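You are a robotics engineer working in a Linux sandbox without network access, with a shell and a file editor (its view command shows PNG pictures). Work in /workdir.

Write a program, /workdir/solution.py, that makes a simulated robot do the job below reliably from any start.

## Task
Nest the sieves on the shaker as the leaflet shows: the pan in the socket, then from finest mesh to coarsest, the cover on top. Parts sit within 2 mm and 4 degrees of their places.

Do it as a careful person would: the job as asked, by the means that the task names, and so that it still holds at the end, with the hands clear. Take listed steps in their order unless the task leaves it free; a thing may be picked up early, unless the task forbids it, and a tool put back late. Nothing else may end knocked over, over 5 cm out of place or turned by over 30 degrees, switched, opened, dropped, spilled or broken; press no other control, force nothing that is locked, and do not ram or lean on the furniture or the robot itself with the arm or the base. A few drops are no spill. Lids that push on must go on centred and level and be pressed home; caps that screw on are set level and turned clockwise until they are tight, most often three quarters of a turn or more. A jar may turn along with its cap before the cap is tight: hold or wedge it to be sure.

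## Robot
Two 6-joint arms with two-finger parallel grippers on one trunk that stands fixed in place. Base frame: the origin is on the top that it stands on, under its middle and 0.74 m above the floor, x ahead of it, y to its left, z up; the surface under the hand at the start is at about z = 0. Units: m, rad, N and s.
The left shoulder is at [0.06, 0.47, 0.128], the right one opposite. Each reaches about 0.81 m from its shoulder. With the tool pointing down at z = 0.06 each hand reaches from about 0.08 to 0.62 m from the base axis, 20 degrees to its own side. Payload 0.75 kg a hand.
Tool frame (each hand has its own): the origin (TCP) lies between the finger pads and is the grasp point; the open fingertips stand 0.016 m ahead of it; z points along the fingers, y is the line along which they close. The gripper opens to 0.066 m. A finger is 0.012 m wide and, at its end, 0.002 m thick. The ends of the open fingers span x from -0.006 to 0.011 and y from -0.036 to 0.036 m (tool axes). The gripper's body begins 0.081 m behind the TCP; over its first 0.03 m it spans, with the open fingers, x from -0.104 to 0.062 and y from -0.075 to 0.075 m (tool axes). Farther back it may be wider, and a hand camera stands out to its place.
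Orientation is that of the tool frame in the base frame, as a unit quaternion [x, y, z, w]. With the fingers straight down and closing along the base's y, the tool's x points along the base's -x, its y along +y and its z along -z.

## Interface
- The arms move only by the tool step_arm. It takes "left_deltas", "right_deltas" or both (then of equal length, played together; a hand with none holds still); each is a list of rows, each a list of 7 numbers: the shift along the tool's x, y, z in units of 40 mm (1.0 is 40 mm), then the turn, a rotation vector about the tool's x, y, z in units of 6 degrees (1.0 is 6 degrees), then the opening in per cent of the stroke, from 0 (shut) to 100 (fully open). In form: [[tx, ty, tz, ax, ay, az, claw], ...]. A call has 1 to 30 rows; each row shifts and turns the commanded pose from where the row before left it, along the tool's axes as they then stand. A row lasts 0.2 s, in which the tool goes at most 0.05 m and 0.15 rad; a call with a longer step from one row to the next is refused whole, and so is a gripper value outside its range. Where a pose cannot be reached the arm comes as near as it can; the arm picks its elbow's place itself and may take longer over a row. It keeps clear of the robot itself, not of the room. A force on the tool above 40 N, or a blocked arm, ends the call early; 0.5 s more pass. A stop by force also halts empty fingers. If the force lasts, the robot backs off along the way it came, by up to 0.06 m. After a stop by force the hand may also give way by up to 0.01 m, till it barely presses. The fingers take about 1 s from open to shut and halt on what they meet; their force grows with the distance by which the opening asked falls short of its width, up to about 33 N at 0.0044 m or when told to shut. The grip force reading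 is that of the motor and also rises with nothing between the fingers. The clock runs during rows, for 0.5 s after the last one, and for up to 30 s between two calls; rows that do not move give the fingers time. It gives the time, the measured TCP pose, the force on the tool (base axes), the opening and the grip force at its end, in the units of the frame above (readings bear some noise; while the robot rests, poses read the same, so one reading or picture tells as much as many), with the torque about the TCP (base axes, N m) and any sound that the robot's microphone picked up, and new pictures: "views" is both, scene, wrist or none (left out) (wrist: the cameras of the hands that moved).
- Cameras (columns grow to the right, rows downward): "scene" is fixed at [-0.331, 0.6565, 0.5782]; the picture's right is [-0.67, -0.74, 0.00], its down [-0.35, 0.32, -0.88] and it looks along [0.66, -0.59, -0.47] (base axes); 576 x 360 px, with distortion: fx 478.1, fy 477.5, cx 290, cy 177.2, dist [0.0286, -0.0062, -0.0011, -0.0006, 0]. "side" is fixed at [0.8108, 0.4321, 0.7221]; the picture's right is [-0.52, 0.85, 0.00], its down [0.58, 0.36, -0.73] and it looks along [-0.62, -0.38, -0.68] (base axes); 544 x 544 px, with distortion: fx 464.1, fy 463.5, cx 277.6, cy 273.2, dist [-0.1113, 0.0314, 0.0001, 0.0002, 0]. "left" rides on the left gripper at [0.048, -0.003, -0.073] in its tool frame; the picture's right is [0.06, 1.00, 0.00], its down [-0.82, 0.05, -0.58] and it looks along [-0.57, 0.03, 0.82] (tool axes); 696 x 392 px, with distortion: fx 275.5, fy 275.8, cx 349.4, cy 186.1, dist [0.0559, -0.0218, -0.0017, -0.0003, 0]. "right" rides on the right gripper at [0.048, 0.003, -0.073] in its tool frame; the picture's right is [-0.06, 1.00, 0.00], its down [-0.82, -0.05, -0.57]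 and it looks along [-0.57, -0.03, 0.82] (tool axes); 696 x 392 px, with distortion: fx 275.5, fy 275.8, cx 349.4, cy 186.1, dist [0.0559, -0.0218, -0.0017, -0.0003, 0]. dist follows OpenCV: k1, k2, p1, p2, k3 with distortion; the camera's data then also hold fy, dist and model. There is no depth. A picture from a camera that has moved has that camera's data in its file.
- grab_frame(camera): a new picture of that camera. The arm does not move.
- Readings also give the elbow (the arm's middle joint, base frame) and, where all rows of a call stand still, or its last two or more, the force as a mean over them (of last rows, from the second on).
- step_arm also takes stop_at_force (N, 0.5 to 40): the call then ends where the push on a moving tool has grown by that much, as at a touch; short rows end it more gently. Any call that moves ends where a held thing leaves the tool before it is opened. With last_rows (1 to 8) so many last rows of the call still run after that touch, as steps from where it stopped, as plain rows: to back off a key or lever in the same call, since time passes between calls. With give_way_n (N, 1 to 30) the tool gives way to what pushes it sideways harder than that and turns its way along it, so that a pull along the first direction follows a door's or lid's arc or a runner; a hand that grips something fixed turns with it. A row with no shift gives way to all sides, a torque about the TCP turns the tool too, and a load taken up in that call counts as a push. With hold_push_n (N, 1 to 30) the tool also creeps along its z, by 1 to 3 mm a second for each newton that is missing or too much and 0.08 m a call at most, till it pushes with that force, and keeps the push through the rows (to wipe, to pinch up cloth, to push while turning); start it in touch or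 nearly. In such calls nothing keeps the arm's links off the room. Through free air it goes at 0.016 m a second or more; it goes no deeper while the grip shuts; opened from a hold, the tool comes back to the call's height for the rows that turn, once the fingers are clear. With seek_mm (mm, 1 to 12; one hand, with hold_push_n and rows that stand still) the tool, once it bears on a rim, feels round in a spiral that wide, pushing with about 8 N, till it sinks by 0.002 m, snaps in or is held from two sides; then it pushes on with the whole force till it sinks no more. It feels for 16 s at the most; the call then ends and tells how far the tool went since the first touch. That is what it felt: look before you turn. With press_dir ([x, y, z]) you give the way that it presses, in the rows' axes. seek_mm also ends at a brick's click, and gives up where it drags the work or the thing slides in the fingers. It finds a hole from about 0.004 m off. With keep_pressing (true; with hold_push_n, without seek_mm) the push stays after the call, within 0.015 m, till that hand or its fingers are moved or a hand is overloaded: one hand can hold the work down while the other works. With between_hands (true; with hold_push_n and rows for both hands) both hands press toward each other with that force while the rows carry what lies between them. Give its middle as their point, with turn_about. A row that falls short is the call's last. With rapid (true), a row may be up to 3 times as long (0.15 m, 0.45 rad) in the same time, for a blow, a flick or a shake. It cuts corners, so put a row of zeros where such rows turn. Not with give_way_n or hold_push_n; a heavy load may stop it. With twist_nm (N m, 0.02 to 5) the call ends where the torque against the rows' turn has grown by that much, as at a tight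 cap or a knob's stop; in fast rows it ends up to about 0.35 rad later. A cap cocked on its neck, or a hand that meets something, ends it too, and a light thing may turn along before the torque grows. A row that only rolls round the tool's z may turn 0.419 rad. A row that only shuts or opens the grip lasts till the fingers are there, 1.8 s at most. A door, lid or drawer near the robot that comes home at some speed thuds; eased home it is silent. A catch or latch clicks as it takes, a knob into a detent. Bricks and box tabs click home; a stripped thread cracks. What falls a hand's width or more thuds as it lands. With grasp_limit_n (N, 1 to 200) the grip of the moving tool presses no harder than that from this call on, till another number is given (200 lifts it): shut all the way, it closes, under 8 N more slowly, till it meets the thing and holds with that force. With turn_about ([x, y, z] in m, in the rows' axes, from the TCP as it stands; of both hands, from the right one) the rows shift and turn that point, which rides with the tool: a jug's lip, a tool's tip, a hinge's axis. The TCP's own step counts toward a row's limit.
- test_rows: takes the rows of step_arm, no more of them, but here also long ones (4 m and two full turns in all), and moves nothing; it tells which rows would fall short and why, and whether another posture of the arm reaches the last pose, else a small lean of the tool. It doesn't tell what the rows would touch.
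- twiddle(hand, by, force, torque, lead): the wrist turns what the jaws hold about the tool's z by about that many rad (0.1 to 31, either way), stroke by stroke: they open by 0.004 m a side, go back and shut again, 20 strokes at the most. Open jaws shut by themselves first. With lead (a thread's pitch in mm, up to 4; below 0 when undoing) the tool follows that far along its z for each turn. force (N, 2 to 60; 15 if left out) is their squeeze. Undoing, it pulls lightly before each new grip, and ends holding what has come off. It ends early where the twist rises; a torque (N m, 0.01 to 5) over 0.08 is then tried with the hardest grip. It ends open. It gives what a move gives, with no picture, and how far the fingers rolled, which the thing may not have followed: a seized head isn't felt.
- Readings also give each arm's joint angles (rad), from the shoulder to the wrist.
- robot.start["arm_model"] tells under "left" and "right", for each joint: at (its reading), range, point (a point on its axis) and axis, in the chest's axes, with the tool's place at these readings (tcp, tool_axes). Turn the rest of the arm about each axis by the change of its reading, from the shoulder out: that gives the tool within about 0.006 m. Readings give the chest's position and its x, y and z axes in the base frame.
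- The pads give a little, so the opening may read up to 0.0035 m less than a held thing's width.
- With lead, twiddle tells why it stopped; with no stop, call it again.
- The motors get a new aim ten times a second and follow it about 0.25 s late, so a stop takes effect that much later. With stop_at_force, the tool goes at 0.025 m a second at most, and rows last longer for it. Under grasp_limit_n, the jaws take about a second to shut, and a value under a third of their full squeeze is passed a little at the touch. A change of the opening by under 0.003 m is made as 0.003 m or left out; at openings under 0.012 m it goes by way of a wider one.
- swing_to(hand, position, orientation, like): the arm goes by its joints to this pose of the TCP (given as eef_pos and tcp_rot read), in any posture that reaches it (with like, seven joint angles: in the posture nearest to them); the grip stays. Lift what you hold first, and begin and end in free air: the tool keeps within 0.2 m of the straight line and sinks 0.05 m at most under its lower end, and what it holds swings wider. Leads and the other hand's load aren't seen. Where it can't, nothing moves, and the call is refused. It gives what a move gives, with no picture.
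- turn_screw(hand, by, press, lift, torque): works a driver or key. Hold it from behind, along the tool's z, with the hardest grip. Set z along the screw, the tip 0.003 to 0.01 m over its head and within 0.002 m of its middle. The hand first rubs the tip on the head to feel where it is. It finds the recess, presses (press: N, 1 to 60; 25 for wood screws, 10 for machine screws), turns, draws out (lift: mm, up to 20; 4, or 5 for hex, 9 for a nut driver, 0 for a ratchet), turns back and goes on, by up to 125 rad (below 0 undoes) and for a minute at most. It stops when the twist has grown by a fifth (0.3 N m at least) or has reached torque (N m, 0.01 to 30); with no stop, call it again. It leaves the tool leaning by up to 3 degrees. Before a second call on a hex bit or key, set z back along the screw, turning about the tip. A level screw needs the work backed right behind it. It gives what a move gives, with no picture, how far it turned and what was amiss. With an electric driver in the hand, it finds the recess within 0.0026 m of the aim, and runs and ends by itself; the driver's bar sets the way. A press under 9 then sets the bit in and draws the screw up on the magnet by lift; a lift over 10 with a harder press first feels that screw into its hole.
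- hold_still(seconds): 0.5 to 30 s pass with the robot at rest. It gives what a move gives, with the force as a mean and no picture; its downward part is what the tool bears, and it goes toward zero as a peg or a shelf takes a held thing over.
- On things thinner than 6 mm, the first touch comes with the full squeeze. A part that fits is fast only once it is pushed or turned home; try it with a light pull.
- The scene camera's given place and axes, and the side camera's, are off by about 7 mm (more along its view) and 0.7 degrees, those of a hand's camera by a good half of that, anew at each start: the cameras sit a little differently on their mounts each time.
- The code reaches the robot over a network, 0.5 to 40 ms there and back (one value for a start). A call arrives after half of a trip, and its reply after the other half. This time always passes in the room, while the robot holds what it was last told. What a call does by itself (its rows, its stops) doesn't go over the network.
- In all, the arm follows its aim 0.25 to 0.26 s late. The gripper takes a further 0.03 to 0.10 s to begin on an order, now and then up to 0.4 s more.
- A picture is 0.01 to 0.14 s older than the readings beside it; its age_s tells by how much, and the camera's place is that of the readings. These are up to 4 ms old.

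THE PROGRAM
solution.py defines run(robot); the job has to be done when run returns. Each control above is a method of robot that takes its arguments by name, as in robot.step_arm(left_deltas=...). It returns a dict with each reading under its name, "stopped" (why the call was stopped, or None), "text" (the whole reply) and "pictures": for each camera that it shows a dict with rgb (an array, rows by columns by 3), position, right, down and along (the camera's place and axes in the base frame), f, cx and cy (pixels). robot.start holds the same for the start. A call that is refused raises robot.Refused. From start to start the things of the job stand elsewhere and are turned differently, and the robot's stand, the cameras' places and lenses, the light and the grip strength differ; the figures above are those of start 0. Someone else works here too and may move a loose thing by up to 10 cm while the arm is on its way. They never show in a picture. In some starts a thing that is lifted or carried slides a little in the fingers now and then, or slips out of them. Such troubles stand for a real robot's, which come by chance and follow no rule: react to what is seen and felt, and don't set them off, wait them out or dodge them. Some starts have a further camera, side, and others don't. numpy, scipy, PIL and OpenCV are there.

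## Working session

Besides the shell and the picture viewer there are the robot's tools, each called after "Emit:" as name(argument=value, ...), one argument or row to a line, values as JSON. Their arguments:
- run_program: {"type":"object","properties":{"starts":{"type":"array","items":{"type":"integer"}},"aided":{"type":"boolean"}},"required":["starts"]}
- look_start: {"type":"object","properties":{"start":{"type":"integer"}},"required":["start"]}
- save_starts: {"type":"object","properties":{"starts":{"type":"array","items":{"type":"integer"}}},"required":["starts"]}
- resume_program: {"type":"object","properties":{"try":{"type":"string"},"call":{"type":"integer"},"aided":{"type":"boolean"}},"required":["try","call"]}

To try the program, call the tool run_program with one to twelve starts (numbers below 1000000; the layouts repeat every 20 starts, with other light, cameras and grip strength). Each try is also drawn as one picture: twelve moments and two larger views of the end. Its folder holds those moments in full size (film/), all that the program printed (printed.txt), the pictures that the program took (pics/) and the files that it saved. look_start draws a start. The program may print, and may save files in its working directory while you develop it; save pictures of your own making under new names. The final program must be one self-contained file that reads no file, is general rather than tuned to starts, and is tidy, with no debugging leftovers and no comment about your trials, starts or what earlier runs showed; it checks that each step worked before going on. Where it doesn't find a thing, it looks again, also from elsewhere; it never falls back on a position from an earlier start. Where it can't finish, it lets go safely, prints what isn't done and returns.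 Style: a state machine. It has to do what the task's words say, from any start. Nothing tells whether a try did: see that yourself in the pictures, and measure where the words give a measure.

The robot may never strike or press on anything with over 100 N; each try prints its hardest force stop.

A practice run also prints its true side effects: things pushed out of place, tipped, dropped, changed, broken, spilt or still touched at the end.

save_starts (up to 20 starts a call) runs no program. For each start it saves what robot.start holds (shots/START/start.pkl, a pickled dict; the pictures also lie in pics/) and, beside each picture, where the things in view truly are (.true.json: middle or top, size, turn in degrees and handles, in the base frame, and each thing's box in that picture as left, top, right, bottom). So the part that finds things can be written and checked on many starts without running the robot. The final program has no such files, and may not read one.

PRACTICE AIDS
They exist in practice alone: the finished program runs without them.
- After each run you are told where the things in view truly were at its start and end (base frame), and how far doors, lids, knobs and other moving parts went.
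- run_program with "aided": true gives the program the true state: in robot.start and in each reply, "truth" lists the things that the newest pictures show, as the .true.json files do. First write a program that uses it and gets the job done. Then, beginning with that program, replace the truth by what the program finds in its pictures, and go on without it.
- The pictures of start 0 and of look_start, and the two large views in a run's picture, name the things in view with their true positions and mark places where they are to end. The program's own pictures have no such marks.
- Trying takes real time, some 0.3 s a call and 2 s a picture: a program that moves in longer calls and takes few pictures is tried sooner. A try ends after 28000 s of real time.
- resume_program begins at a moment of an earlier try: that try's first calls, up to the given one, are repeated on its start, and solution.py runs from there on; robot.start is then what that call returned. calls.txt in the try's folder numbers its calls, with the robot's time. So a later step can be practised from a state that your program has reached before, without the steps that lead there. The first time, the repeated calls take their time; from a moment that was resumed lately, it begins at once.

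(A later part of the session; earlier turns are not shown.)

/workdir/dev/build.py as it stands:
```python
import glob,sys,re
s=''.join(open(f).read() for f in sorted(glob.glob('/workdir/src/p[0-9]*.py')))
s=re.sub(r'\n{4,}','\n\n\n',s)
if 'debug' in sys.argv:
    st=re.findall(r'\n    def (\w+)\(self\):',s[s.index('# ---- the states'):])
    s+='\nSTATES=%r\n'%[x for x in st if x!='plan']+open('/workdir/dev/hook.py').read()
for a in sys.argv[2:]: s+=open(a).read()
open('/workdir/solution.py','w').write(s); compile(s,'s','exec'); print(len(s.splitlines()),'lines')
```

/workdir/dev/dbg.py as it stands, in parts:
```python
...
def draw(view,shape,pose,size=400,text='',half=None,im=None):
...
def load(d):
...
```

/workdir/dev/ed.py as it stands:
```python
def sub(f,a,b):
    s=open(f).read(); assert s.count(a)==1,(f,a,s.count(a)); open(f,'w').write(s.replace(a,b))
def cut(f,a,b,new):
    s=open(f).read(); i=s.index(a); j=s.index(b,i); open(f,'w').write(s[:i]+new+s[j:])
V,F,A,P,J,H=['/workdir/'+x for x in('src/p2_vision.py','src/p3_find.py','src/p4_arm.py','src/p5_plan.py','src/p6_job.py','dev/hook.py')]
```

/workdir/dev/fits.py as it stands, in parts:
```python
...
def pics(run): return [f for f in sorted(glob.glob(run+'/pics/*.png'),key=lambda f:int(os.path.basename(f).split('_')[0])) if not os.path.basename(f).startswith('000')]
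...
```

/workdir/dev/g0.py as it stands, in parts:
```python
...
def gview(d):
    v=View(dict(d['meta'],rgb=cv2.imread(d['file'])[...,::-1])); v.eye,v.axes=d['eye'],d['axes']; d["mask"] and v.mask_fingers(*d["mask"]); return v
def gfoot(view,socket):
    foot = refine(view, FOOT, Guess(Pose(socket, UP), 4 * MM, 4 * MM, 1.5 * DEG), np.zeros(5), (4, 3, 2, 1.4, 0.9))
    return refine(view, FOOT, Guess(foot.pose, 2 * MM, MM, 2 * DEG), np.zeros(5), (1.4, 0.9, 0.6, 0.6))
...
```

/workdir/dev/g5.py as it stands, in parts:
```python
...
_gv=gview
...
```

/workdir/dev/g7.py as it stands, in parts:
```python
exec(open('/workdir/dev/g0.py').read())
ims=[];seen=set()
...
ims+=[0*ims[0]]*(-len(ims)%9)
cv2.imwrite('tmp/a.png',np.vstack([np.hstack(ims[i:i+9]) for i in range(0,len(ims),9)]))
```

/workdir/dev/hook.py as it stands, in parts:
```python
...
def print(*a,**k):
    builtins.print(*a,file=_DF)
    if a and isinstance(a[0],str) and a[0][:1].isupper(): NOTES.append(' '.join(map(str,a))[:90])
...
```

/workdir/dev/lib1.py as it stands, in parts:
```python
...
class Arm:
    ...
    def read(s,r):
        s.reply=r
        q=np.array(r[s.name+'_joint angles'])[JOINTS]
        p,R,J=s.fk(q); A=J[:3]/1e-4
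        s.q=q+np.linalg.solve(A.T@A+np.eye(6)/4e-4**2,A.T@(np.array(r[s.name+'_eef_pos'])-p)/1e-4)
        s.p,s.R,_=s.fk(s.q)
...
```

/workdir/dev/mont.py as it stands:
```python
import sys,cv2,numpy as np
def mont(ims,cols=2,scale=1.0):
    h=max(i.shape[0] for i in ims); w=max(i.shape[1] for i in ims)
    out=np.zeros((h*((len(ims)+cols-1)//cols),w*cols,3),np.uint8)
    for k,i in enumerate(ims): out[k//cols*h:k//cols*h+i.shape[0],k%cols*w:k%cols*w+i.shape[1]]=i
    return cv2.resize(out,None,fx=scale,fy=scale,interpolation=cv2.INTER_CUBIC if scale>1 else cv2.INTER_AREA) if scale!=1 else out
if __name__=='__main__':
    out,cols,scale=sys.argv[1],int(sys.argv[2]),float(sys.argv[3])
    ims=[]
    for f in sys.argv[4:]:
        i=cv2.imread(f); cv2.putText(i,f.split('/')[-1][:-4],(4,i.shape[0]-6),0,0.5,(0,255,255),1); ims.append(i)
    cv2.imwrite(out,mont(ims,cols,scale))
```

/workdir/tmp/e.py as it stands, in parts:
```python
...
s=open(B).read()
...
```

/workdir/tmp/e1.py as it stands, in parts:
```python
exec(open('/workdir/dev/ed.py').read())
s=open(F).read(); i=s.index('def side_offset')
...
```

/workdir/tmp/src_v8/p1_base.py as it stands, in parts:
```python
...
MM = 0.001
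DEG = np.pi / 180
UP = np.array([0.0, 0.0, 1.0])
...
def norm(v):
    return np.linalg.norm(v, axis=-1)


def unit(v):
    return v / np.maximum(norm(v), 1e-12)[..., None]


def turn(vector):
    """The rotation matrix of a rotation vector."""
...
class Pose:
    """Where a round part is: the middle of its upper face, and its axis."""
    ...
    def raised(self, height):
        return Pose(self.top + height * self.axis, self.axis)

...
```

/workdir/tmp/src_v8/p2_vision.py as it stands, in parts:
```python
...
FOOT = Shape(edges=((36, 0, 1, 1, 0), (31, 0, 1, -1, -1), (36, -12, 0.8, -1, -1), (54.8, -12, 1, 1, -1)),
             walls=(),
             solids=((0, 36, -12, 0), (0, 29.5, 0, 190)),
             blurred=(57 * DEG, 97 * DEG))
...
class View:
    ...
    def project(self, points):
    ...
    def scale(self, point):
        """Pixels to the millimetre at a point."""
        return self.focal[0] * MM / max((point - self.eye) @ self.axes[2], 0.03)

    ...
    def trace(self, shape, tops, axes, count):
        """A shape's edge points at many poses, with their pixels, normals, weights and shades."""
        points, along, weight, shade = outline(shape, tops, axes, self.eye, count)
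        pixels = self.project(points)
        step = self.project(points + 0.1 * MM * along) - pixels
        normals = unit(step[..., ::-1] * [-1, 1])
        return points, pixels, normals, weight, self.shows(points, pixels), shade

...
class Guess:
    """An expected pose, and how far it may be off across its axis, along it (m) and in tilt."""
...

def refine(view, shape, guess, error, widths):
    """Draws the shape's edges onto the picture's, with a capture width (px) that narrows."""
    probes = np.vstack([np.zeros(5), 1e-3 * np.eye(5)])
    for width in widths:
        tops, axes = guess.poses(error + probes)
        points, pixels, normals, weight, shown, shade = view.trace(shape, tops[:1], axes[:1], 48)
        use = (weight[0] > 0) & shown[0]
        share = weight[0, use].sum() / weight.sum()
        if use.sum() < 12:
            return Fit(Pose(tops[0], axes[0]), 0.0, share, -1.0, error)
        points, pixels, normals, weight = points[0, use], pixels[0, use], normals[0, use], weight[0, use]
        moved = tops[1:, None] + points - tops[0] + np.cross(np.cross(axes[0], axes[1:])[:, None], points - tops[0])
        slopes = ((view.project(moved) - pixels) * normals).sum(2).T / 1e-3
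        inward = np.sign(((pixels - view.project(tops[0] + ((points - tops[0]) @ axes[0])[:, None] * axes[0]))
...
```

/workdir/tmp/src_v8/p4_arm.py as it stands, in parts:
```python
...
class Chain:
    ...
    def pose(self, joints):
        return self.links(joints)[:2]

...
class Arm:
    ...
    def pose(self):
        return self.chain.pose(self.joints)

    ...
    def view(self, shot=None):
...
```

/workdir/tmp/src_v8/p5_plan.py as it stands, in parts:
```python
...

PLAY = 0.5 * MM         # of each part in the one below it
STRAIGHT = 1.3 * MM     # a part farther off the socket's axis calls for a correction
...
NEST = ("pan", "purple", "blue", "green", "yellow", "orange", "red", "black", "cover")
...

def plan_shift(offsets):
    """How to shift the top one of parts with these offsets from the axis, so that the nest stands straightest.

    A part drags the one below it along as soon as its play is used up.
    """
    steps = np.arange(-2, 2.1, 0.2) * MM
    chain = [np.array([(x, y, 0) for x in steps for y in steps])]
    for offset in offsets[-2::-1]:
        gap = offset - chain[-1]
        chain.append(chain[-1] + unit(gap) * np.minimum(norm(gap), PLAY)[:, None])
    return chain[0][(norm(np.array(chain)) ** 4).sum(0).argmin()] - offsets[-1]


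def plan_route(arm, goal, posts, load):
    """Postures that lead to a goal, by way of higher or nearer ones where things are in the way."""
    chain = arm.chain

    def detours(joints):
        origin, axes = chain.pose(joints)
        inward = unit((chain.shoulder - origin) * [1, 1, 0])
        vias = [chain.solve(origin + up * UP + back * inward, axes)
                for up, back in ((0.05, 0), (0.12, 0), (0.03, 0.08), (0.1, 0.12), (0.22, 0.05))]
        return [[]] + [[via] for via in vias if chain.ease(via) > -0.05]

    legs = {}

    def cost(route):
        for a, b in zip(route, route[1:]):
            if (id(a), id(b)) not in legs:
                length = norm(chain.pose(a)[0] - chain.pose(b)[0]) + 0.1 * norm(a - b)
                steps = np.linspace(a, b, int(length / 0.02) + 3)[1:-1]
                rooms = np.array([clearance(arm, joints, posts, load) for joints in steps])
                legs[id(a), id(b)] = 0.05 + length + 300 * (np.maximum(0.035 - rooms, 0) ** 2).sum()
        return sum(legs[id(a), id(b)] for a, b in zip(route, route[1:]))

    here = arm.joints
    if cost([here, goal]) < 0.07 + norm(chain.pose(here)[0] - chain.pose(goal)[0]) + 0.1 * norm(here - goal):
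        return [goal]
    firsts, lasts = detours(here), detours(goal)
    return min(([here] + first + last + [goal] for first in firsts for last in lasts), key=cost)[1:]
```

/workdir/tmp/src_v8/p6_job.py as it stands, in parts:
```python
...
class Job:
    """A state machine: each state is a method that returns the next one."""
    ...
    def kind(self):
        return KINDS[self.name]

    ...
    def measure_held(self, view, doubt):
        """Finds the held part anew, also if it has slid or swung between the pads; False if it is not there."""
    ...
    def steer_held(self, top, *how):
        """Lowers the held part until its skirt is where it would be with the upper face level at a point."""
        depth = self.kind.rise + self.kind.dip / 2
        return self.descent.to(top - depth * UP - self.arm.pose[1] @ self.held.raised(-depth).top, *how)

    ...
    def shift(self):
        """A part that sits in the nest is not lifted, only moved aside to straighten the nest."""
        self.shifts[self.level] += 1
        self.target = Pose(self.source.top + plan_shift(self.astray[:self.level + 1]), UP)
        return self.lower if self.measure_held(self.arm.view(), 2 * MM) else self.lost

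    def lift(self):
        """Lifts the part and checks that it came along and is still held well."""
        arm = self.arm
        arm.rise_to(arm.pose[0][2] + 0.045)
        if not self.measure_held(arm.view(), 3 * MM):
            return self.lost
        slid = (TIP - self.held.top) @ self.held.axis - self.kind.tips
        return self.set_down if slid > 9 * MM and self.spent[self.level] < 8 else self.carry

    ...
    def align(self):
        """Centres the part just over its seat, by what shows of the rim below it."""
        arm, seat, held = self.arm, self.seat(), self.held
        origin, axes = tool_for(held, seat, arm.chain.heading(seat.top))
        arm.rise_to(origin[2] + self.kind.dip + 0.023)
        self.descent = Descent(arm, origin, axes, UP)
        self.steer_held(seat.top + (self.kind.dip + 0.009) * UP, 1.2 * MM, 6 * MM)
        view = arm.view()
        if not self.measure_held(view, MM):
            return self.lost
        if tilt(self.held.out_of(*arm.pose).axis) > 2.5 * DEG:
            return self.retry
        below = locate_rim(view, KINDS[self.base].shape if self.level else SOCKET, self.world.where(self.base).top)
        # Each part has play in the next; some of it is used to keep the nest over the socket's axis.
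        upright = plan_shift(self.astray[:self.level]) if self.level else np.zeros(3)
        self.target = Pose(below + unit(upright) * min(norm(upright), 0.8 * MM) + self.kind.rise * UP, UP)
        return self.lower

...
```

```bash
cd /workdir && cat > dev/g8.py <<'E'
exec(open('/workdir/dev/g0.py').read())
d=[d for d in D if '135' in d['run'] and d['arm']=='left'][0]
v=gview(d); f=gfoot(v,d['socket']); ims=[draw(v,FOOT,f.pose,700,'new %.2f'%f.match,half=68)]; print(f.pose)
F1=FOOT; FOOT=replace(FOOT,blurred=(0,0),edges=FOOT.edges[:1]+FOOT.edges[2:])
f=gfoot(v,d['socket']); ims+=[draw(v,FOOT,f.pose,700,'old %.2f'%f.match,half=68)]; print(f.pose.top/MM,f.pose.axis/DEG)
g=refine(v,F1,Guess(f.pose,2*MM,MM,2*DEG),np.zeros(5),(1.4,.9,.6,.6)); print(g.pose.top/MM,g.pose.axis/DEG,g.match)
g=refine(v,F1,Guess(f.pose,2*MM,MM,2*DEG),np.zeros(5),(.6,.6,.6)); print(g.pose.top/MM,g.pose.axis/DEG,g.match)
cv2.imwrite('tmp/a.png',mont(ims,2))
E
python3 dev/g8.py; python3 dev/final.py all runs/031_start135 | cut -c1-120
```

```text
Pose(top=array([ 0.34, -0.05,  0.08]), axis=array([-0., -0.,  1.]))
[335.71 -55.94  82.61] [ 0.03  0.32 57.29]
[335.62 -55.76  82.81] [ 0.16  0.06 57.3 ] 0.7504056711656879
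[335.62 -55.76  82.81] [ 0.17  0.05 57.3 ] 0.7500827076078753
runs/031_start135 43 ['527_left', '540_left', '546_left', '549_right']
136 (0.2,0.0) (0.2,-0.0) -- -- -- -- -- -- --
202 (0.4,0.4) (0.3,0.6) (0.5,1.4) -- -- -- -- -- --
262 (0.4,0.3) (0.4,0.2) (0.8,-0.2) (1.2,-0.4) -- -- -- -- --
320 -- -- -- -- -- -- -- -- --
379 (0.2,0.4) (0.4,0.5) (0.8,0.6) (1.3,0.7) (1.1,0.9) (0.6,0.8) (0.2,-0.0) -- --
427 (0.2,0.5) (0.3,0.5) (0.7,0.6) (1.1,0.7) (0.8,1.1) (0.6,0.9) (0.7,0.7) (-0.0,-0.0) --
482 -- -- -- -- -- -- -- -- --
546 (0.2,0.5) (0.3,0.5) (0.8,0.6) (1.2,0.8) (1.2,1.0) (0.9,0.9) (1.1,0.8) (1.4,1.0) (2.2,1.2)
```

View /workdir/tmp/a.png

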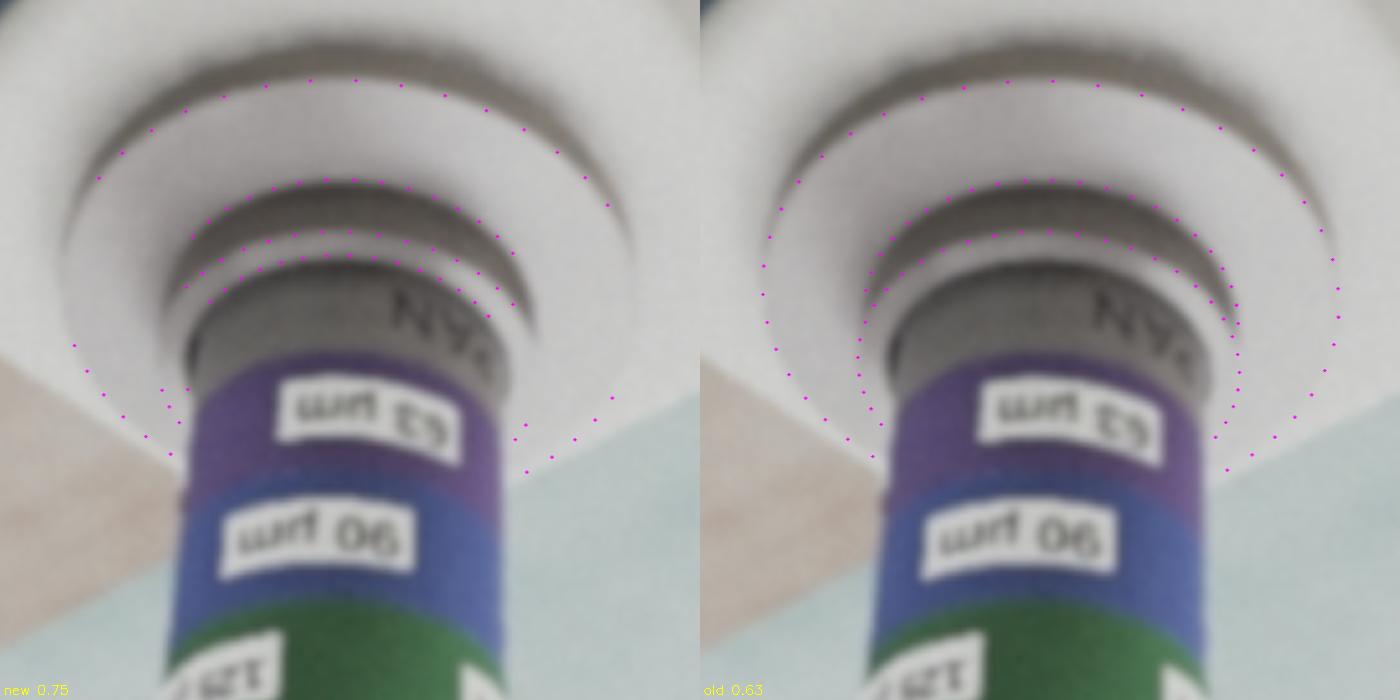

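Emit:
save_starts(
  starts=[124,125,126,127,128,129,130,131,132,133,134,135],
)

```text
shots/124: start.pkl, pics/000_scene.true.json, pics/000_right.true.json, pics/000_left.true.json, pics/000_side.true.json
shots/125: start.pkl, pics/000_scene.true.json, pics/000_right.true.json, pics/000_left.true.json, pics/000_side.true.json
shots/126: start.pkl, pics/000_scene.true.json, pics/000_right.true.json, pics/000_left.true.json, pics/000_side.true.json
shots/127: start.pkl, pics/000_scene.true.json, pics/000_right.true.json, pics/000_left.true.json, pics/000_side.true.json
shots/128: start.pkl, pics/000_scene.true.json, pics/000_right.true.json, pics/000_left.true.json, pics/000_side.true.json
shots/129: start.pkl, pics/000_scene.true.json, pics/000_right.true.json, pics/000_left.true.json, pics/000_side.true.json
shots/130: start.pkl, pics/000_scene.true.json, pics/000_right.true.json, pics/000_left.true.json, pics/000_side.true.json
shots/131: start.pkl, pics/000_scene.true.json, pics/000_right.true.json, pics/000_left.true.json, pics/000_side.true.json
shots/132: start.pkl, pics/000_scene.true.json, pics/000_right.true.json, pics/000_left.true.json, pics/000_side.true.json
shots/133: start.pkl, pics/000_scene.true.json, pics/000_right.true.json, pics/000_left.true.json, pics/000_side.true.json
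shots/134: start.pkl, pics/000_scene.true.json, pics/000_right.true.json, pics/000_left.true.json, pics/000_side.true.json
shots/135: start.pkl, pics/000_scene.true.json, pics/000_right.true.json, pics/000_left.true.json, pics/000_side.true.json
```

Emit:
save_starts(
  starts=[112,113,115,116,117,118,119,120,121,122],
)

```text
shots/112: start.pkl, pics/000_scene.true.json, pics/000_right.true.json, pics/000_left.true.json, pics/000_side.true.json
shots/113: start.pkl, pics/000_scene.true.json, pics/000_right.true.json, pics/000_left.true.json, pics/000_side.true.json
shots/115: start.pkl, pics/000_scene.true.json, pics/000_right.true.json, pics/000_left.true.json, pics/000_side.true.json
shots/116: start.pkl, pics/000_scene.true.json, pics/000_right.true.json, pics/000_left.true.json, pics/000_side.true.json
shots/117: start.pkl, pics/000_scene.true.json, pics/000_right.true.json, pics/000_left.true.json, pics/000_side.true.json
shots/118: start.pkl, pics/000_scene.true.json, pics/000_right.true.json, pics/000_left.true.json, pics/000_side.true.json
shots/119: start.pkl, pics/000_scene.true.json, pics/000_right.true.json, pics/000_left.true.json, pics/000_side.true.json
shots/120: start.pkl, pics/000_scene.true.json, pics/000_right.true.json, pics/000_left.true.json, pics/000_side.true.json
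shots/121: start.pkl, pics/000_scene.true.json, pics/000_right.true.json, pics/000_left.true.json, pics/000_side.true.json
shots/122: start.pkl, pics/000_scene.true.json, pics/000_right.true.json, pics/000_left.true.json, pics/000_side.true.json
```

```bash
cd /workdir && python3 dev/build.py debug && cp solution.py tmp/dbg_v8.py && cp tmp/solution_v8.py solution.py && cp -r src tmp/src_now && rm -rf src && cp -r tmp/src_v7 src && python3 dev/build.py debug && cp solution.py tmp/dbg_v7.py; rm -rf src && mv tmp/src_now src && python3 dev/build.py && cmp solution.py tmp/solution_v8.py; export OMP_NUM_THREADS=1 OPENBLAS_NUM_THREADS=1; for s in 135 124 125 127 128 129 130 132 133 134; do echo $s; done | xargs -P2 -I{} sh -c 'echo {} $(python3 dev/replay.py runs/031_start{} /workdir/tmp/dbg_v8.py 2>&1 | tail -2 | cut -c1-300)'
```

```text
1732 lines
1724 lines
1617 lines
135 END level 9 pics 95 cpu 74 {'search': 1} [] gauges [0.2, 1.1, 1.1, 1.1, 0.8, 0.6, 0.7, 0.8]
124 END level 9 pics 194 cpu 132 {'search': 1, 'withdraw': 1, 'shift': 12} [] gauges [1.1, 0.8, 0.9, 0.8, 2.1, 1.6, 1.6, 1.5, 1.5, 1.7, 1.6, 1.6, 1.7, 1.6, 1.7, 1.7, 1.7, 1.7, 1.6, 1.6]
125 AssertionError: ('/workdir/runs/031_start125/pics/301_left.png', 'right') END level 4 pics 52 cpu 96 {'search': 2} [] gauges [0.8, 0.5, 1.3]
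127 END level 9 pics 103 cpu 68 {'shift': 1} [] gauges [1.7, 1.0, 0.6, 0.9, 0.9, 0.5, 1.1, 0.6, 0.6]
128 END level 9 pics 98 cpu 71 {'withdraw': 1, 'search': 1} [] gauges [0.8, 0.6, 0.7, 0.6, 0.5, 1.1, 0.7, 0.9]
129 END level 9 pics 94 cpu 59 {} [] gauges [1.1, 0.9, 0.8, 0.8, 0.9, 0.8, 0.9, 1.2]
130 END level 9 pics 95 cpu 69 {'search': 1} [] gauges [0.4, 0.4, 0.3, 0.8, 0.3, 1.0, 0.6, 0.9]
132 END level 9 pics 100 cpu 63 {'retry': 2} [] gauges [0.9, 0.8, 0.9, 0.6, 0.7, 0.7, 1.1, 0.7]
133 END level 9 pics 101 cpu 70 {'retry': 1, 'withdraw': 1, 'search': 1} [] gauges [1.3, 1.3, 1.2, 0.9, 1.0, 1.1, 1.0, 1.0]
134 END level 9 pics 110 cpu 64 {'shift': 2} [] gauges [1.0, 0.6, 1.0, 0.9, 0.8, 0.8, 1.3, 0.8, 1.5, 1.1]
```

```bash
cd /workdir && export OMP_NUM_THREADS=1 OPENBLAS_NUM_THREADS=1; grep "side pic\|   gauge" runs/031_start135/debug.txt | tail -12; awk '/> align orange/,/> choose/' runs/031_start124/debug.txt | head -60 | cut -c1-160; for s in 112 113 115 116 117 118 119 120 121 122; do echo $s; done | xargs -P2 -I{} sh -c 'echo {} $(python3 dev/replay.py runs/029_start{} /workdir/tmp/dbg_v7.py 2>&1 | tail -1 | cut -c1-300)'
```

```text
   side pic64 left [0.4 0.4 0.7 0.4 0. ]
   side pic65 right [ 0.1 -0.2 -0.4 -0.2  0.2]
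   gauge orange (0.2,0.3) (0.4,0.2) (0.8,0.2) (0.4,0.1) (-0.1,0.1) true None
   side pic74 left [ 0.4  0.5  0.6  0.4 -0.1 -0. ]
   side pic75 right [ 0.2 -0.  -0.2  0.1  0.3 -0. ]
   gauge red (0.1,0.4) (0.3,0.3) (0.6,0.3) (0.2,0.4) (-0.2,0.1) (0.0,-0.0) true None
   side pic84 right [ 0.2 -0.2 -0.3 -0.1  0.  -0.1 -0.2]
   side pic85 left [0.4 0.4 0.7 0.4 0.  0.1 0.7]
   gauge black (0.1,0.4) (0.4,0.1) (0.7,0.2) (0.3,0.2) (-0.0,0.0) (0.1,-0.1) (0.6,0.3) true None
   side pic94 left [ 0.4  0.4  0.6  0.4 -0.  -0.2 -0.1  0.5]
   side pic95 right [ 0.1 -0.2 -0.3 -0.1  0.1 -0.2 -0.3 -0.7]
   gauge cover (0.2,0.4) (0.4,0.2) (0.6,0.2) (0.4,0.2) (-0.1,0.0) (-0.0,-0.3) (0.2,-0.2) (0.8,-0.2) true None
> align orange left try 1
     nudge [ 34.  -71.3   0. ] [-0.3 -0.1 -6.3] got [ 34.  -71.2  -0.5] lag [ -0.  17. -64.   1.  43.   1.] 
     nudge dq [0. 5. 5. 0. 0. 0.] got [ 0.1 -0.1 -5.4] lag [ -0.  16. -64.   1.  42.   1.] 
     nudge dq [  0.   0.  21.  -1. -22.   1.] got [ 0.4 -0.1 -5.9] lag [ -0.  15. -62.   1.  42.   1.] 
     nudge dq [-0.  0.  7. -0. -7.  1.] got [-0.1 -0.  -2.4] lag [ -0.  15. -62.   2.  42.   1.] 
     nudge dq [-0.  0.  4. -0. -3.  0.] got [-0.  -0.  -1.2] lag [ -0.  15. -61.   2.  41.   1.] 
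   fit#58 pic64 SIEVE m0.72 s0.71 d [0.  0.1 0. ] tilt [ 0.5 -0.6] tool [-4.3  0.2 -0.3]
   fit#59 pic64 SIEVE m0.67 s0.53 d [0.3 0.1 0.2] tilt [0.1 0.2] tool [26.8  0.4 25.8]
   fit#60 pic64 SIEVE m0.68 s0.53 d [0.2 0.1 0.3] tilt [0.1 0.2] tool [26.8  0.4 25.7]
> lower orange left try 1
     nudge dq [  1.   0.  10.  -2. -10.   2.] got [ 0.  -0.6 -3. ] lag [  1.  11. -52.  -3.  33.   2.] err [ 0.5 -0.  13.6]
     nudge dq [ 0.  0.  9. -1. -9.  1.] got [-0.  -0.1 -2.8] lag [  1.  10. -51.  -3.  33.   2.] err [ 0.4 -0.1 10.8]
     nudge dq [-0.  0.  4. -1. -4.  0.] got [-0.  -0.  -1.2] lag [  1.  10. -51.  -3.  33.   2.] err [ 0.4 -0.1  9.6]
     nudge dq [ -0.   0.  10.  -1. -11.   1.] got [ 0. -0. -3.] lag [  1.  10. -50.  -3.  33.   2.] err [ 0.4 -0.1  6.6]
     nudge dq [ -0.   0.  10.  -0. -11.   0.] got [ 0. -0. -3.] lag [  1.   9. -50.  -3.  32.   2.] err [ 0.4 -0.2  3.6]
     nudge dq [-0.  0.  5. -0. -5.  0.] got [-0.   0.  -1.5] lag [  1.   9. -50.  -3.  32.   2.] err [ 0.4 -0.2  2.2]
     nudge dq [-0.  0.  4. -0. -5.  0.] got [-0.   0.  -1.2] lag [  1.   9. -49.  -3.  32.   2.] err [ 0.4 -0.2  1. ]
   fit#61 pic65 SIEVE m0.81 s0.70 d [-0.1  0.1  0.6] tilt [-0.1  0.3] tool [-4.7  0.2 -0.7]
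   final err [ 0.  -0.5 -0.2]
> release orange left try 1
     nudge [ 0.  0. 33.]  got [-2.  -0.6 45.6] lag [ -1.  17. -70.   6.  49. -10.] 
     nudge [-19.3  -0.   20.9]  got [-19.2  -0.4  21. ] lag [ -1.  18. -70.   6.  48. -10.] 
   fit#62 pic66 SIEVE m0.77 s0.90 d [ 0.2 -0.7  0.2] tilt [0.1 0.2] tool [15.5 -0.9 36.1]
> gauge orange left try 1
     travel 2 to [253.7  -0.7 234.4] short [  3.    1.1 -34.8]
   side pic67 left [-1.8 -2.1 -1.8 -1.4 -0.7]
     travel 1 to [250.  379.9 250. ] short [ 1.1 -4.9 -4.9]
     travel 1 to [ 253.8 -184.5  234.4] short [-1.  -0.2 -1.6]
   side pic68 right [-0.2 -0.1 -0.2 -0.3 -0.4]
   gauge orange (-1.1,-1.4) (-1.5,-1.5) (-1.1,-1.4) (-0.8,-1.2) (-0.2,-0.7) true None
> choose orange right try 1
113 END level 9 pics 99 cpu 59 {'retry': 1, 'withdraw': 1} [] gauges [0.6, 0.4, 0.8, 0.7, 1.0, 0.8, 0.7, 0.9]
112 END level 9 pics 104 cpu 63 {'shift': 1, 'withdraw': 1} [] gauges [0.5, 1.4, 0.8, 0.6, 0.5, 0.5, 0.9, 0.7, 0.7]
115 END level 9 pics 94 cpu 60 {} [] gauges [1.1, 0.6, 0.5, 0.5, 0.5, 0.7, 0.8, 0.6]
116 END level 9 pics 102 cpu 70 {'shift': 1} [] gauges [1.0, 1.4, 0.6, 0.8, 0.6, 0.3, 0.4, 0.3, 0.9]
118 END level 9 pics 102 cpu 63 {'shift': 1} [] gauges [0.9, 1.5, 1.0, 1.2, 1.2, 0.5, 0.8, 0.9, 0.5]
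119 END level 9 pics 102 cpu 67 {'shift': 1} [] gauges [1.0, 1.0, 0.7, 1.2, 1.4, 0.7, 1.1, 1.3, 1.0]
120 END level 9 pics 95 cpu 72 {'search': 1} [] gauges [0.5, 0.5, 0.6, 0.5, 0.5, 0.8, 0.8, 1.0]
121 END level 9 pics 96 cpu 70 {'withdraw': 1} [] gauges [0.6, 0.5, 0.5, 0.5, 0.4, 0.6, 0.5, 0.9]
117 END level 9 pics 119 cpu 333 {'search': 6} [] gauges [0.8, 0.5, 0.7, 1.1, 1.0, 1.2, 0.7, 0.9]
122 END level 9 pics 110 cpu 70 {'shift': 2} [] gauges [1.4, 1.3, 2.0, 0.9, 0.9, 1.0, 0.8, 0.6, 1.0, 0.5]
```

```bash
cd /workdir && cat > dev/drag.py <<'E'
exec(open('/workdir/dev/dbg.py').read())
for run in sys.argv[1:]:
    try: L=pickle.load(open(run+'/log.pkl','rb'))
    except Exception: continue
    st={f['n']:(f['state'],f['name'],f['arm']) for f in L['fits']}; st.update({s['n']:('gauge',NEST[s['level']],s['arm']) for s in L.get('side',[])}); st.update({s['n']:('scan',NEST[min(s['level'],8)],s['arm']) for s in L.get('scans',[])})
    last={}
    for i,T in enumerate(L['truth']):
        sh=T.get('shaker') or last.get('shaker'); ch={}
        for n in NEST:
            if n in T and n in last:
                a,b=np.array(last[n]['centre']),np.array(T[n]['centre'])
                if a[2]>0.08 and abs(a[2]-b[2])<0.0006 and norm(a-b)<0.008 and norm(a-b)>0: ch[n]=((b-a)[:2]/MM).round().astype(int).tolist()
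        if sum(norm(np.array(c,float)) for c in ch.values())>=3.4: print(run[5:],'pic',i+1,st.get(i),'->',st.get(i+1),ch)
        last.update(T)
E
python3 dev/drag.py runs/02[0458]_* runs/030_*
```

```text
024_start104 pic 52 ('reach', 'green', 'right') -> ('shift', 'green', 'right') {'pan': [1, 0], 'blue': [0, -1], 'green': [1, -1]}
024_start104 pic 61 ('shift', 'green', 'right') -> ('lower', 'green', 'right') {'blue': [-1, 2], 'green': [-2, 3]}
024_start104 pic 91 ('align', 'red', 'left') -> ('lower', 'red', 'left') {'blue': [1, -1], 'green': [1, -1], 'yellow': [1, -1], 'orange': [1, -1]}
024_start104 pic 92 ('lower', 'red', 'left') -> ('carry', 'red', 'left') {'blue': [-1, 1], 'green': [-1, 1], 'yellow': [0, 1], 'orange': [-1, 1]}
024_start104 pic 97 ('align', 'red', 'left') -> ('lower', 'red', 'left') {'pan': [0, -1], 'blue': [1, -2], 'green': [1, -2], 'yellow': [0, -2], 'orange': [1, -3]}
024_start104 pic 98 ('lower', 'red', 'left') -> ('release', 'red', 'left') {'pan': [0, 1], 'yellow': [1, 1], 'orange': [1, 1]}
024_start104 pic 105 ('shift', 'red', 'right') -> ('lower', 'red', 'right') {'pan': [0, 1], 'green': [0, 1], 'yellow': [-1, 2], 'red': [-3, 5]}
025_start104 pic 89 ('shift', 'red', 'right') -> ('lower', 'red', 'right') {'green': [0, 2], 'yellow': [1, 3], 'orange': [0, 5], 'red': [0, 7]}
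028_start66 pic 50 ('shift', 'green', 'left') -> ('lower', 'green', 'left') {'purple': [0, -1], 'blue': [1, 0], 'green': [0, 2]}
028_start70 pic 75 ('shift', 'orange', 'right') -> ('lower', 'orange', 'right') {'yellow': [2, 1], 'orange': [2, 0]}
028_start79 pic 94 ('lower', 'cover', 'left') -> ('release', 'cover', 'left') {'yellow': [1, 0], 'black': [-1, -1], 'cover': [-1, 0]}
030_start111 pic 51 ('shift', 'green', 'right') -> ('lower', 'green', 'right') {'purple': [-1, 0], 'blue': [0, 2], 'green': [0, 3]}
030_start123 pic 99 ('shift', 'cover', 'right') -> ('lower', 'cover', 'right') {'red': [-1, -1], 'black': [-1, 0], 'cover': [-1, 2]}
030_start66 pic 73 ('shift', 'orange', 'left') -> ('lower', 'orange', 'left') {'green': [-1, 0], 'yellow': [0, -1], 'orange': [0, -2]}
030_start66 pic 111 ('shift', 'cover', 'right') -> ('lower', 'cover', 'right') {'green': [-1, -1], 'cover': [-1, -2]}
030_start66 pic 127 ('shift', 'cover', 'right') -> ('lower', 'cover', 'right') {'black': [1, -1], 'cover': [2, 0]}
030_start70 pic 60 ('shift', 'yellow', 'right') -> ('lower', 'yellow', 'right') {'purple': [-1, 0], 'blue': [0, -1], 'green': [-1, -1]}
030_start70 pic 110 ('shift', 'cover', 'right') -> ('lower', 'cover', 'right') {'black': [-1, 1], 'cover': [-1, 2]}
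030_start74 pic 99 ('shift', 'cover', 'right') -> ('lower', 'cover', 'right') {'black': [1, 1], 'cover': [0, 2]}
```

```bash
cd /workdir && cat > dev/gset.py <<'E'
# dataset of side views -> tmp/gset.pkl
import sys,json
__name__='x'
exec(open('/workdir/dev/fits.py').read()); exec(open('dev/truth_end.py').read()); END=T
D=[]
for run in sorted(glob.glob('runs/02[5-9]_*')+glob.glob('runs/03*_*')):
    if not os.path.exists(run+'/log.pkl'): continue
    L=pickle.load(open(run+'/log.pkl','rb')); P=pics(run); S=L.get('side',[])
    for i,s in enumerate(S):
        T=L['truth'][s['n']-1]
        tr=np.array([(np.array(T[n]['centre'])-T['shaker']['centre'])[:2]/MM if n in T and 'shaker' in T else np.full(2,np.nan) for n in NEST[:s['level']+1]])
        if run[5:] in END and s['level']==8 and i>=len(S)-2: t=np.array(END[run[5:]],float); tr=t[1:]-t[0]
        D.append(dict(s,run=run,file=P[s['n']-1],true=tr))
pickle.dump(D,open('tmp/gset.pkl','wb')); print(len(D))
E
python3 dev/gset.py; cat > dev/g9.py <<'E'
import sys; sys.argv.append('lib')
exec(open('/workdir/dev/g5.py').read())
def spread(label,fn=gfoot):
    rng=np.random.default_rng(1); out=[]; info=[]
    for d in D:
        v=_gv(d); eye,axes=v.eye,v.axes; X=[]
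        for k in range(5):
            R=turn(rng.normal(size=3)*0.7*DEG*(k>0)); t=rng.normal(size=3)*1.5*MM*(k>0)
            v.eye,v.axes=d['socket']+R@(eye-d['socket'])+t,axes@R.T
            f=fn(v,d['socket']); p=f.pose.raised(0.19).top; X.append((v.project(p)[0]/v.scale(p),f.match,v.project(p)[1]))
            if k==0: info.append(np.r_[(f.pose.top-d['socket'])/MM,f.pose.axis[:2]/DEG]); ac=unit(np.cross(f.pose.axis,p-v.eye)); n=v.axes@ac
            X[-1]=((v.axes@(p-v.eye))@n/MM,f.match)
        X=np.array(X); out.append(np.r_[X[:,0]-np.median(X[:,0]),X[:,1]])
    out=np.array(out); e=abs(out[:,:5]); m=out[:,5:]
    print(label,'first: >0.3 %d >0.8 %d low %d | all: >0.3 %d >0.8 %d (of these passing %d) low %d of %d'%((e[:,0]>.3).sum(),(e[:,0]>.8).sum(),(m[:,0]<.4).sum(),(e>.3).sum(),(e>.8).sum(),((e>.8)&(m>.4)).sum(),(m<.4).sum(),e.size),'match pct',np.percentile(m[e<.3],[0,1,10,50]))
    for i in np.argsort(-e.max(1))[:8]: print('   ',D[i]['run'],D[i]['n'],out[i])
    return np.array(info)
if 'lib2' not in args:
    I=spread('now'); print(I.mean(0),I.std(0),abs(I).max(0))
E
OMP_NUM_THREADS=1 python3 dev/g9.py
```

```text
752
now first: >0.3 5 >0.8 0 low 0 | all: >0.3 176 >0.8 19 (of these passing 19) low 0 of 3760 match pct [0.75 0.77 0.8  0.85]
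    runs/029_start113 59 [-0.03  0.11 -2.2   0.11  0.    0.82  0.82  0.8   0.82  0.82]
    runs/031_start134 92 [-0.04 -0.3   1.72  0.    1.46  0.82  0.82  0.81  0.82  0.81]
    runs/031_start134 101 [ 0.    0.31  1.59 -0.13 -0.35  0.82  0.82  0.81  0.82  0.82]
    runs/030_start74 23 [-0.08  0.26  0.    0.03 -1.39  0.79  0.79  0.79  0.79  0.79]
    runs/028_start74 54 [ 0.   -1.2  -0.32  0.02  0.95  0.79  0.78  0.79  0.79  0.78]
    runs/028_start104 76 [-0.02 -1.17  0.    0.19  0.5   0.8   0.8   0.8   0.8   0.8 ]
    runs/030_start74 73 [ 0.    0.03  1.17 -0.16 -0.19  0.78  0.78  0.78  0.78  0.79]
    runs/028_start74 34 [-0.04  0.    0.03 -1.16  0.56  0.79  0.79  0.79  0.78  0.78]
[ 0.05 -0.11 -0.2   0.25  0.02] [0.63 0.97 0.65 0.24 0.31] [2.39 3.75 2.23 0.79 0.87]
```

```bash
cd /workdir && cat > dev/g10.py <<'E'
import sys; sys.argv.append('lib2')
exec(open('/workdir/dev/g9.py').read())
ALL=D; F0=replace(FOOT,blurred=(0,0))
_ev=evaluate
def evaluate(fn,label):
    global D
    D=[d for d in ALL if d['level']>=6 and not np.isnan(d['true']).any()]; _ev(fn,label); _cache.clear()
    D=[d for d in ALL if d['level']>=5]; spread(label)
V={'one':([(r,z,57,97) for r,z,*_ in F0.edges],48),
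'except31':([(r,z,57,97) for r,z,*_ in F0.edges if r>31],48),
'each':([(36,0,60,85),(36,0,110,180),(36,-12,78,180),(54.8,-12,55,98),(54.8,-12,130,180),(31,0,95,180)],48),
'each96':([(36,0,60,85),(36,0,110,180),(36,-12,78,180),(54.8,-12,55,98),(54.8,-12,130,180),(31,0,95,180)],96),
'each-far':([(36,0,60,85),(36,0,110,180),(36,-12,78,180),(54.8,-12,55,98),(31,0,95,180)],48),
'single':([(36,0,60,85),(36,-12,78,180),(54.8,-12,55,98),(31,0,95,180)],48),
}
for k in args:
    if k in V: go(k,*V[k])
E
export OMP_NUM_THREADS=1; (python3 dev/g10.py one except31 each > tmp/o1 2>/dev/null & python3 dev/g10.py each96 each-far single > tmp/o2 2>/dev/null; wait); grep -hv "^    runs" tmp/o1 tmp/o2
```

```text
one nan 0 rms by level [0.42 0.4  0.43 0.44 0.44 0.42 0.46 0.43]
   mean left [-0.04 -0.01 -0.03 -0.04  0.    0.01  0.01  0.03]
   mean right [0.05 0.12 0.12 0.08 0.08 0.1  0.14 0.01]
   slope at top: rms 0.54
   repeat slope: rms 0.37 mad 0.15
one first: >0.3 3 >0.8 0 low 0 | all: >0.3 96 >0.8 22 (of these passing 22) low 0 of 2000 match pct [0.75 0.78 0.8  0.85]
except31 nan 0 rms by level [0.42 0.4  0.44 0.43 0.44 0.42 0.45 0.42]
   mean left [-0.01  0.01 -0.02 -0.03  0.    0.01  0.01  0.  ]
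   mean right [ 0.06  0.13  0.13  0.08  0.08  0.1   0.14 -0.  ]
   slope at top: rms 0.53
   repeat slope: rms 0.38 mad 0.16
except31 first: >0.3 1 >0.8 0 low 0 | all: >0.3 57 >0.8 6 (of these passing 6) low 0 of 2000 match pct [0.77 0.79 0.82 0.86]
each nan 0 rms by level [0.42 0.41 0.44 0.43 0.44 0.43 0.43 0.43]
   mean left [-0.    0.02 -0.01 -0.03  0.01  0.01  0.01  0.  ]
   mean right [0.06 0.13 0.13 0.08 0.08 0.1  0.15 0.02]
   slope at top: rms 0.50
   repeat slope: rms 0.37 mad 0.15
each first: >0.3 2 >0.8 0 low 0 | all: >0.3 111 >0.8 14 (of these passing 14) low 0 of 2000 match pct [0.78 0.8  0.82 0.86]
each96 nan 0 rms by level [0.42 0.41 0.44 0.43 0.44 0.43 0.44 0.44]
   mean left [-0.01  0.   -0.04 -0.06 -0.03 -0.03 -0.04 -0.05]
   mean right [ 0.05  0.12  0.12  0.06  0.06  0.07  0.12 -0.01]
   slope at top: rms 0.51
   repeat slope: rms 0.38 mad 0.18
each96 first: >0.3 0 >0.8 0 low 0 | all: >0.3 14 >0.8 0 (of these passing 0) low 0 of 2000 match pct [0.79 0.82 0.84 0.88]
each-far nan 0 rms by level [0.41 0.41 0.44 0.43 0.44 0.42 0.44 0.42]
   mean left [-0.    0.02 -0.02 -0.03  0.    0.01 -0.   -0.01]
   mean right [0.06 0.14 0.14 0.09 0.1  0.12 0.17 0.03]
   slope at top: rms 0.51
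   repeat slope: rms 0.37 mad 0.16
each-far first: >0.3 2 >0.8 0 low 0 | all: >0.3 81 >0.8 6 (of these passing 6) low 0 of 2000 match pct [0.77 0.79 0.82 0.86]
single nan 0 rms by level [0.41 0.41 0.44 0.43 0.44 0.43 0.46 0.42]
   mean left [-0.01  0.02 -0.01 -0.03  0.01  0.02  0.01  0.01]
   mean right [0.06 0.15 0.16 0.12 0.13 0.15 0.2  0.07]
   slope at top: rms 0.53
   repeat slope: rms 0.38 mad 0.16
single first: >0.3 2 >0.8 0 low 0 | all: >0.3 71 >0.8 6 (of these passing 6) low 0 of 2000 match pct [0.75 0.78 0.8  0.85]
```

```bash
cd /workdir && cat > dev/g11.py <<'E'
import sys; sys.argv.append('lib2')
exec(open('/workdir/dev/g9.py').read())
D=[d for d in D if d['level']>=5]; F0=replace(FOOT,blurred=(0,0)); FOOT=F0
def mk(g2,w2):
    def fn(view,socket):
        foot = refine(view, FOOT, Guess(Pose(socket, UP), 4 * MM, 4 * MM, 1.5 * DEG), np.zeros(5), (4, 3, 2, 1.4, 0.9))
        return refine(view, FOOT, Guess(foot.pose, *g2), np.zeros(5), w2)
    return fn
one=[(r,z,57,97) for r,z,*_ in F0.edges]
V={'a':(one,96,gfoot),'b':(one,48,mk((2*MM,2*MM,3*DEG),(.9,.6,.5,.5,.5))),'c':(one,48,mk((2*MM,MM,2*DEG),(1.4,.9,.6,.6,.5,.5,.5))),'d':(one,144,gfoot)}
for k in args:
    if k in V: CFG.update(blind=V[k][0],count=V[k][1]); spread(k,V[k][2])
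E
export OMP_NUM_THREADS=1; (python3 dev/g11.py a b > tmp/o1 2>&1 & python3 dev/g11.py c d > tmp/o2 2>&1; wait); grep -h -A3 "first" tmp/o1 tmp/o2
```

```text
a first: >0.3 0 >0.8 0 low 0 | all: >0.3 18 >0.8 1 (of these passing 1) low 0 of 2000 match pct [0.76 0.79 0.81 0.86]
    runs/031_start134 101 [ 0.13  0.   -0.12  0.81 -0.29  0.82  0.83  0.83  0.82  0.83]
    runs/031_start134 63 [ 0.    0.71  0.01 -0.14 -0.14  0.83  0.82  0.83  0.83  0.83]
    runs/031_start135 94 [ 0.09 -0.39 -0.61  0.    0.2   0.76  0.76  0.77  0.77  0.76]
--
b first: >0.3 4 >0.8 0 low 0 | all: >0.3 44 >0.8 8 (of these passing 8) low 0 of 2000 match pct [0.75 0.77 0.8  0.85]
    runs/029_start118 101 [ 0.05 -0.15 -1.49  0.    0.04  0.81  0.81  0.8   0.81  0.81]
    runs/031_start135 64 [-0.43  0.71 -1.42  0.    0.3   0.75  0.75  0.75  0.75  0.75]
    runs/031_start135 85 [-0.4  -1.4   0.3   0.51  0.    0.76  0.75  0.76  0.76  0.76]
--
c first: >0.3 3 >0.8 0 low 0 | all: >0.3 84 >0.8 18 (of these passing 18) low 0 of 2000 match pct [0.75 0.77 0.8  0.85]
    runs/029_start118 101 [ 0.12 -0.12 -2.3   0.    0.1   0.81  0.81  0.79  0.81  0.81]
    runs/031_start134 63 [ 0.    2.21  0.05 -0.35 -0.37  0.82  0.8   0.82  0.82  0.82]
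    runs/031_start135 64 [-0.22  0.44 -1.87  0.    0.34  0.75  0.75  0.75  0.75  0.75]
--
d first: >0.3 0 >0.8 0 low 0 | all: >0.3 6 >0.8 0 (of these passing 0) low 0 of 2000 match pct [0.77 0.8  0.82 0.87]
    runs/031_start134 101 [ 0.03  0.   -0.02  0.68 -0.12  0.83  0.83  0.83  0.83  0.83]
    runs/031_start134 63 [ 0.    0.67  0.05 -0.02 -0.06  0.83  0.83  0.83  0.83  0.83]
    runs/031_start135 94 [ 0.12 -0.23 -0.54  0.    0.    0.77  0.77  0.76  0.77  0.77]
```

```bash
cd /workdir && python3 - <<'E'
exec(open('dev/ed.py').read())
sub(V,"def refine(view, shape, guess, error, widths):","def refine(view, shape, guess, error, widths, count=48):")
sub(V,"view.trace(shape, tops[:1], axes[:1], 48)","view.trace(shape, tops[:1], axes[:1], count)")
sub(F,"""    foot = refine(view, FOOT, Guess(Pose(socket, UP), 4 * MM, 4 * MM, 1.5 * DEG), np.zeros(5), (4, 3, 2, 1.4, 0.9))
    foot = refine(view, FOOT, Guess(foot.pose, 2 * MM, MM, 2 * DEG), np.zeros(5), (1.4, 0.9, 0.6, 0.6))
""","""    guess = Guess(Pose(socket, UP), 4 * MM, 4 * MM, 1.5 * DEG)
    foot = refine(view, FOOT, guess, np.zeros(5), (4, 3, 2, 1.4, 0.9), 144)
    foot = refine(view, FOOT, Guess(foot.pose, 2 * MM, MM, 2 * DEG), np.zeros(5), (1.4, 0.9, 0.6, 0.6), 144)
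""")
sub(P,"PLAY = 0.5 * MM         #","PLAY = 0.8 * MM         #")
cut(P,"def plan_shift(offsets):","def plan_route(",'''def dragged(offsets, tops):
    """The nested parts' offsets from the axis when the top one is moved; each drags the next as its play is used up."""
    chain = [tops]
    for offset in offsets[-2::-1]:
        gap = offset - chain[-1]
        chain.append(chain[-1] + unit(gap) * np.minimum(norm(gap), PLAY)[..., None])
    return chain[::-1]


def plan_pull(offsets):
    """How far past the axis to pull the top part before it is centred, so that the nest stands straightest."""
    steps = np.arange(-3, 3.1, 0.25) * MM
    pulls = np.array([(x, y, 0) for x in steps for y in steps])
    after = np.array(dragged(dragged(offsets, pulls), 0 * pulls))
    return pulls[(((norm(after) / MM) ** 4).sum(0) + 0.5 * norm(pulls) / MM).argmin()]


''')
cut(J,'''        """A part that sits in the nest is not lifted''',"    def lift(self):",'''        """A part that sits in the nest is not lifted, only moved to and fro to straighten the nest."""
        self.shifts[self.level] += 1
        if not self.measure_held(self.arm.view(), 2 * MM):
            return self.lost
        self.target = Pose(self.source.top - self.astray[self.level], UP)
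        pull = plan_pull(self.astray[:self.level + 1])
        self.steer_held(self.target.top + pull + self.kind.dip * UP, self.kind.slack, 3 * MM)
        return self.lower

''')
sub(J,"upright = plan_shift(self.astray[:self.level]) if self.level else np.zeros(3)","upright = -self.astray[self.level - 1] if self.level else np.zeros(3)")
E
python3 - <<'E'
exec(open('/workdir/dev/dbg.py').read())
for o in ([(0,0),(-1.1,-1.4),(-1.5,-1.5),(-1.1,-1.4),(-0.8,-1.2),(-0.2,-0.7)],[(0,0),(-1.2,-1.3),(-1.4,-0.9),(-0.7,-0.8),(-0.1,-0.2),(0.0,0.2),(0.1,0.0),(-0.5,-0.0),(-0.0,-0.2)],[(0,0),(1.4,0)],[(0,0),(0.1,0.1),(-0.8,-0.7),(-0.7,-1.2)],[(0,0),(-0.6,-1.0),(0.1,-1.6),(0.5,-2.3),(0.4,-3.0),(0.4,-3.7),(0.3,-4.3)],[(0,0),(0,0),(1.35,0),(.6,0),(0,0),(0,0)]):
    o=[np.r_[x,0]*MM for x in o]; p=plan_pull(o); print(p/MM,norm(np.array(dragged(dragged(o,p),0*p)))/MM)
E
cat > dev/pre_crook.py <<'E'

_g=Job.gauge; DONE=set(); RNG=np.random.default_rng()
_pp=plan_pull
def plan_pull(o):
    p=ST.pop('pull',None); p=_pp(o) if p is None else p; print('   pull',p/MM); return p
def gauge(s):
    r=_g(s)
    if s.level in(3,5,8) and s.level not in DONE and r==s.accept:
        DONE.add(s.level); a=RNG.uniform(0,6.28); ST['pull']=np.array([np.cos(a),np.sin(a),0])*{3:4,5:5.5,8:5.5}[s.level]*MM; s.shifts[s.level]=-1; ST['gauges'].append('X'); return s.choose
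    return r
Job.gauge=gauge
E
python3 dev/build.py debug dev/pre_crook.py
```

```text
[1.5  1.75 0.  ] [0.09 0.89 0.09 0.71 0.8  0.  ]
[0. 0. 0.] [0.97 1.77 1.66 1.01 0.22 0.2  0.1  0.5  0.  ]
[0. 0. 0.] [0. 0.]
[0.25 0.25 0.  ] [0.   0.14 0.45 0.  ]
[0.25 2.5  0.  ] [0.3  1.1  0.73 0.36 0.95 0.8  0.  ]
[-1.75 -0.5   0.  ] [0.   0.   0.61 0.24 0.8  0.  ]
1752 lines
```

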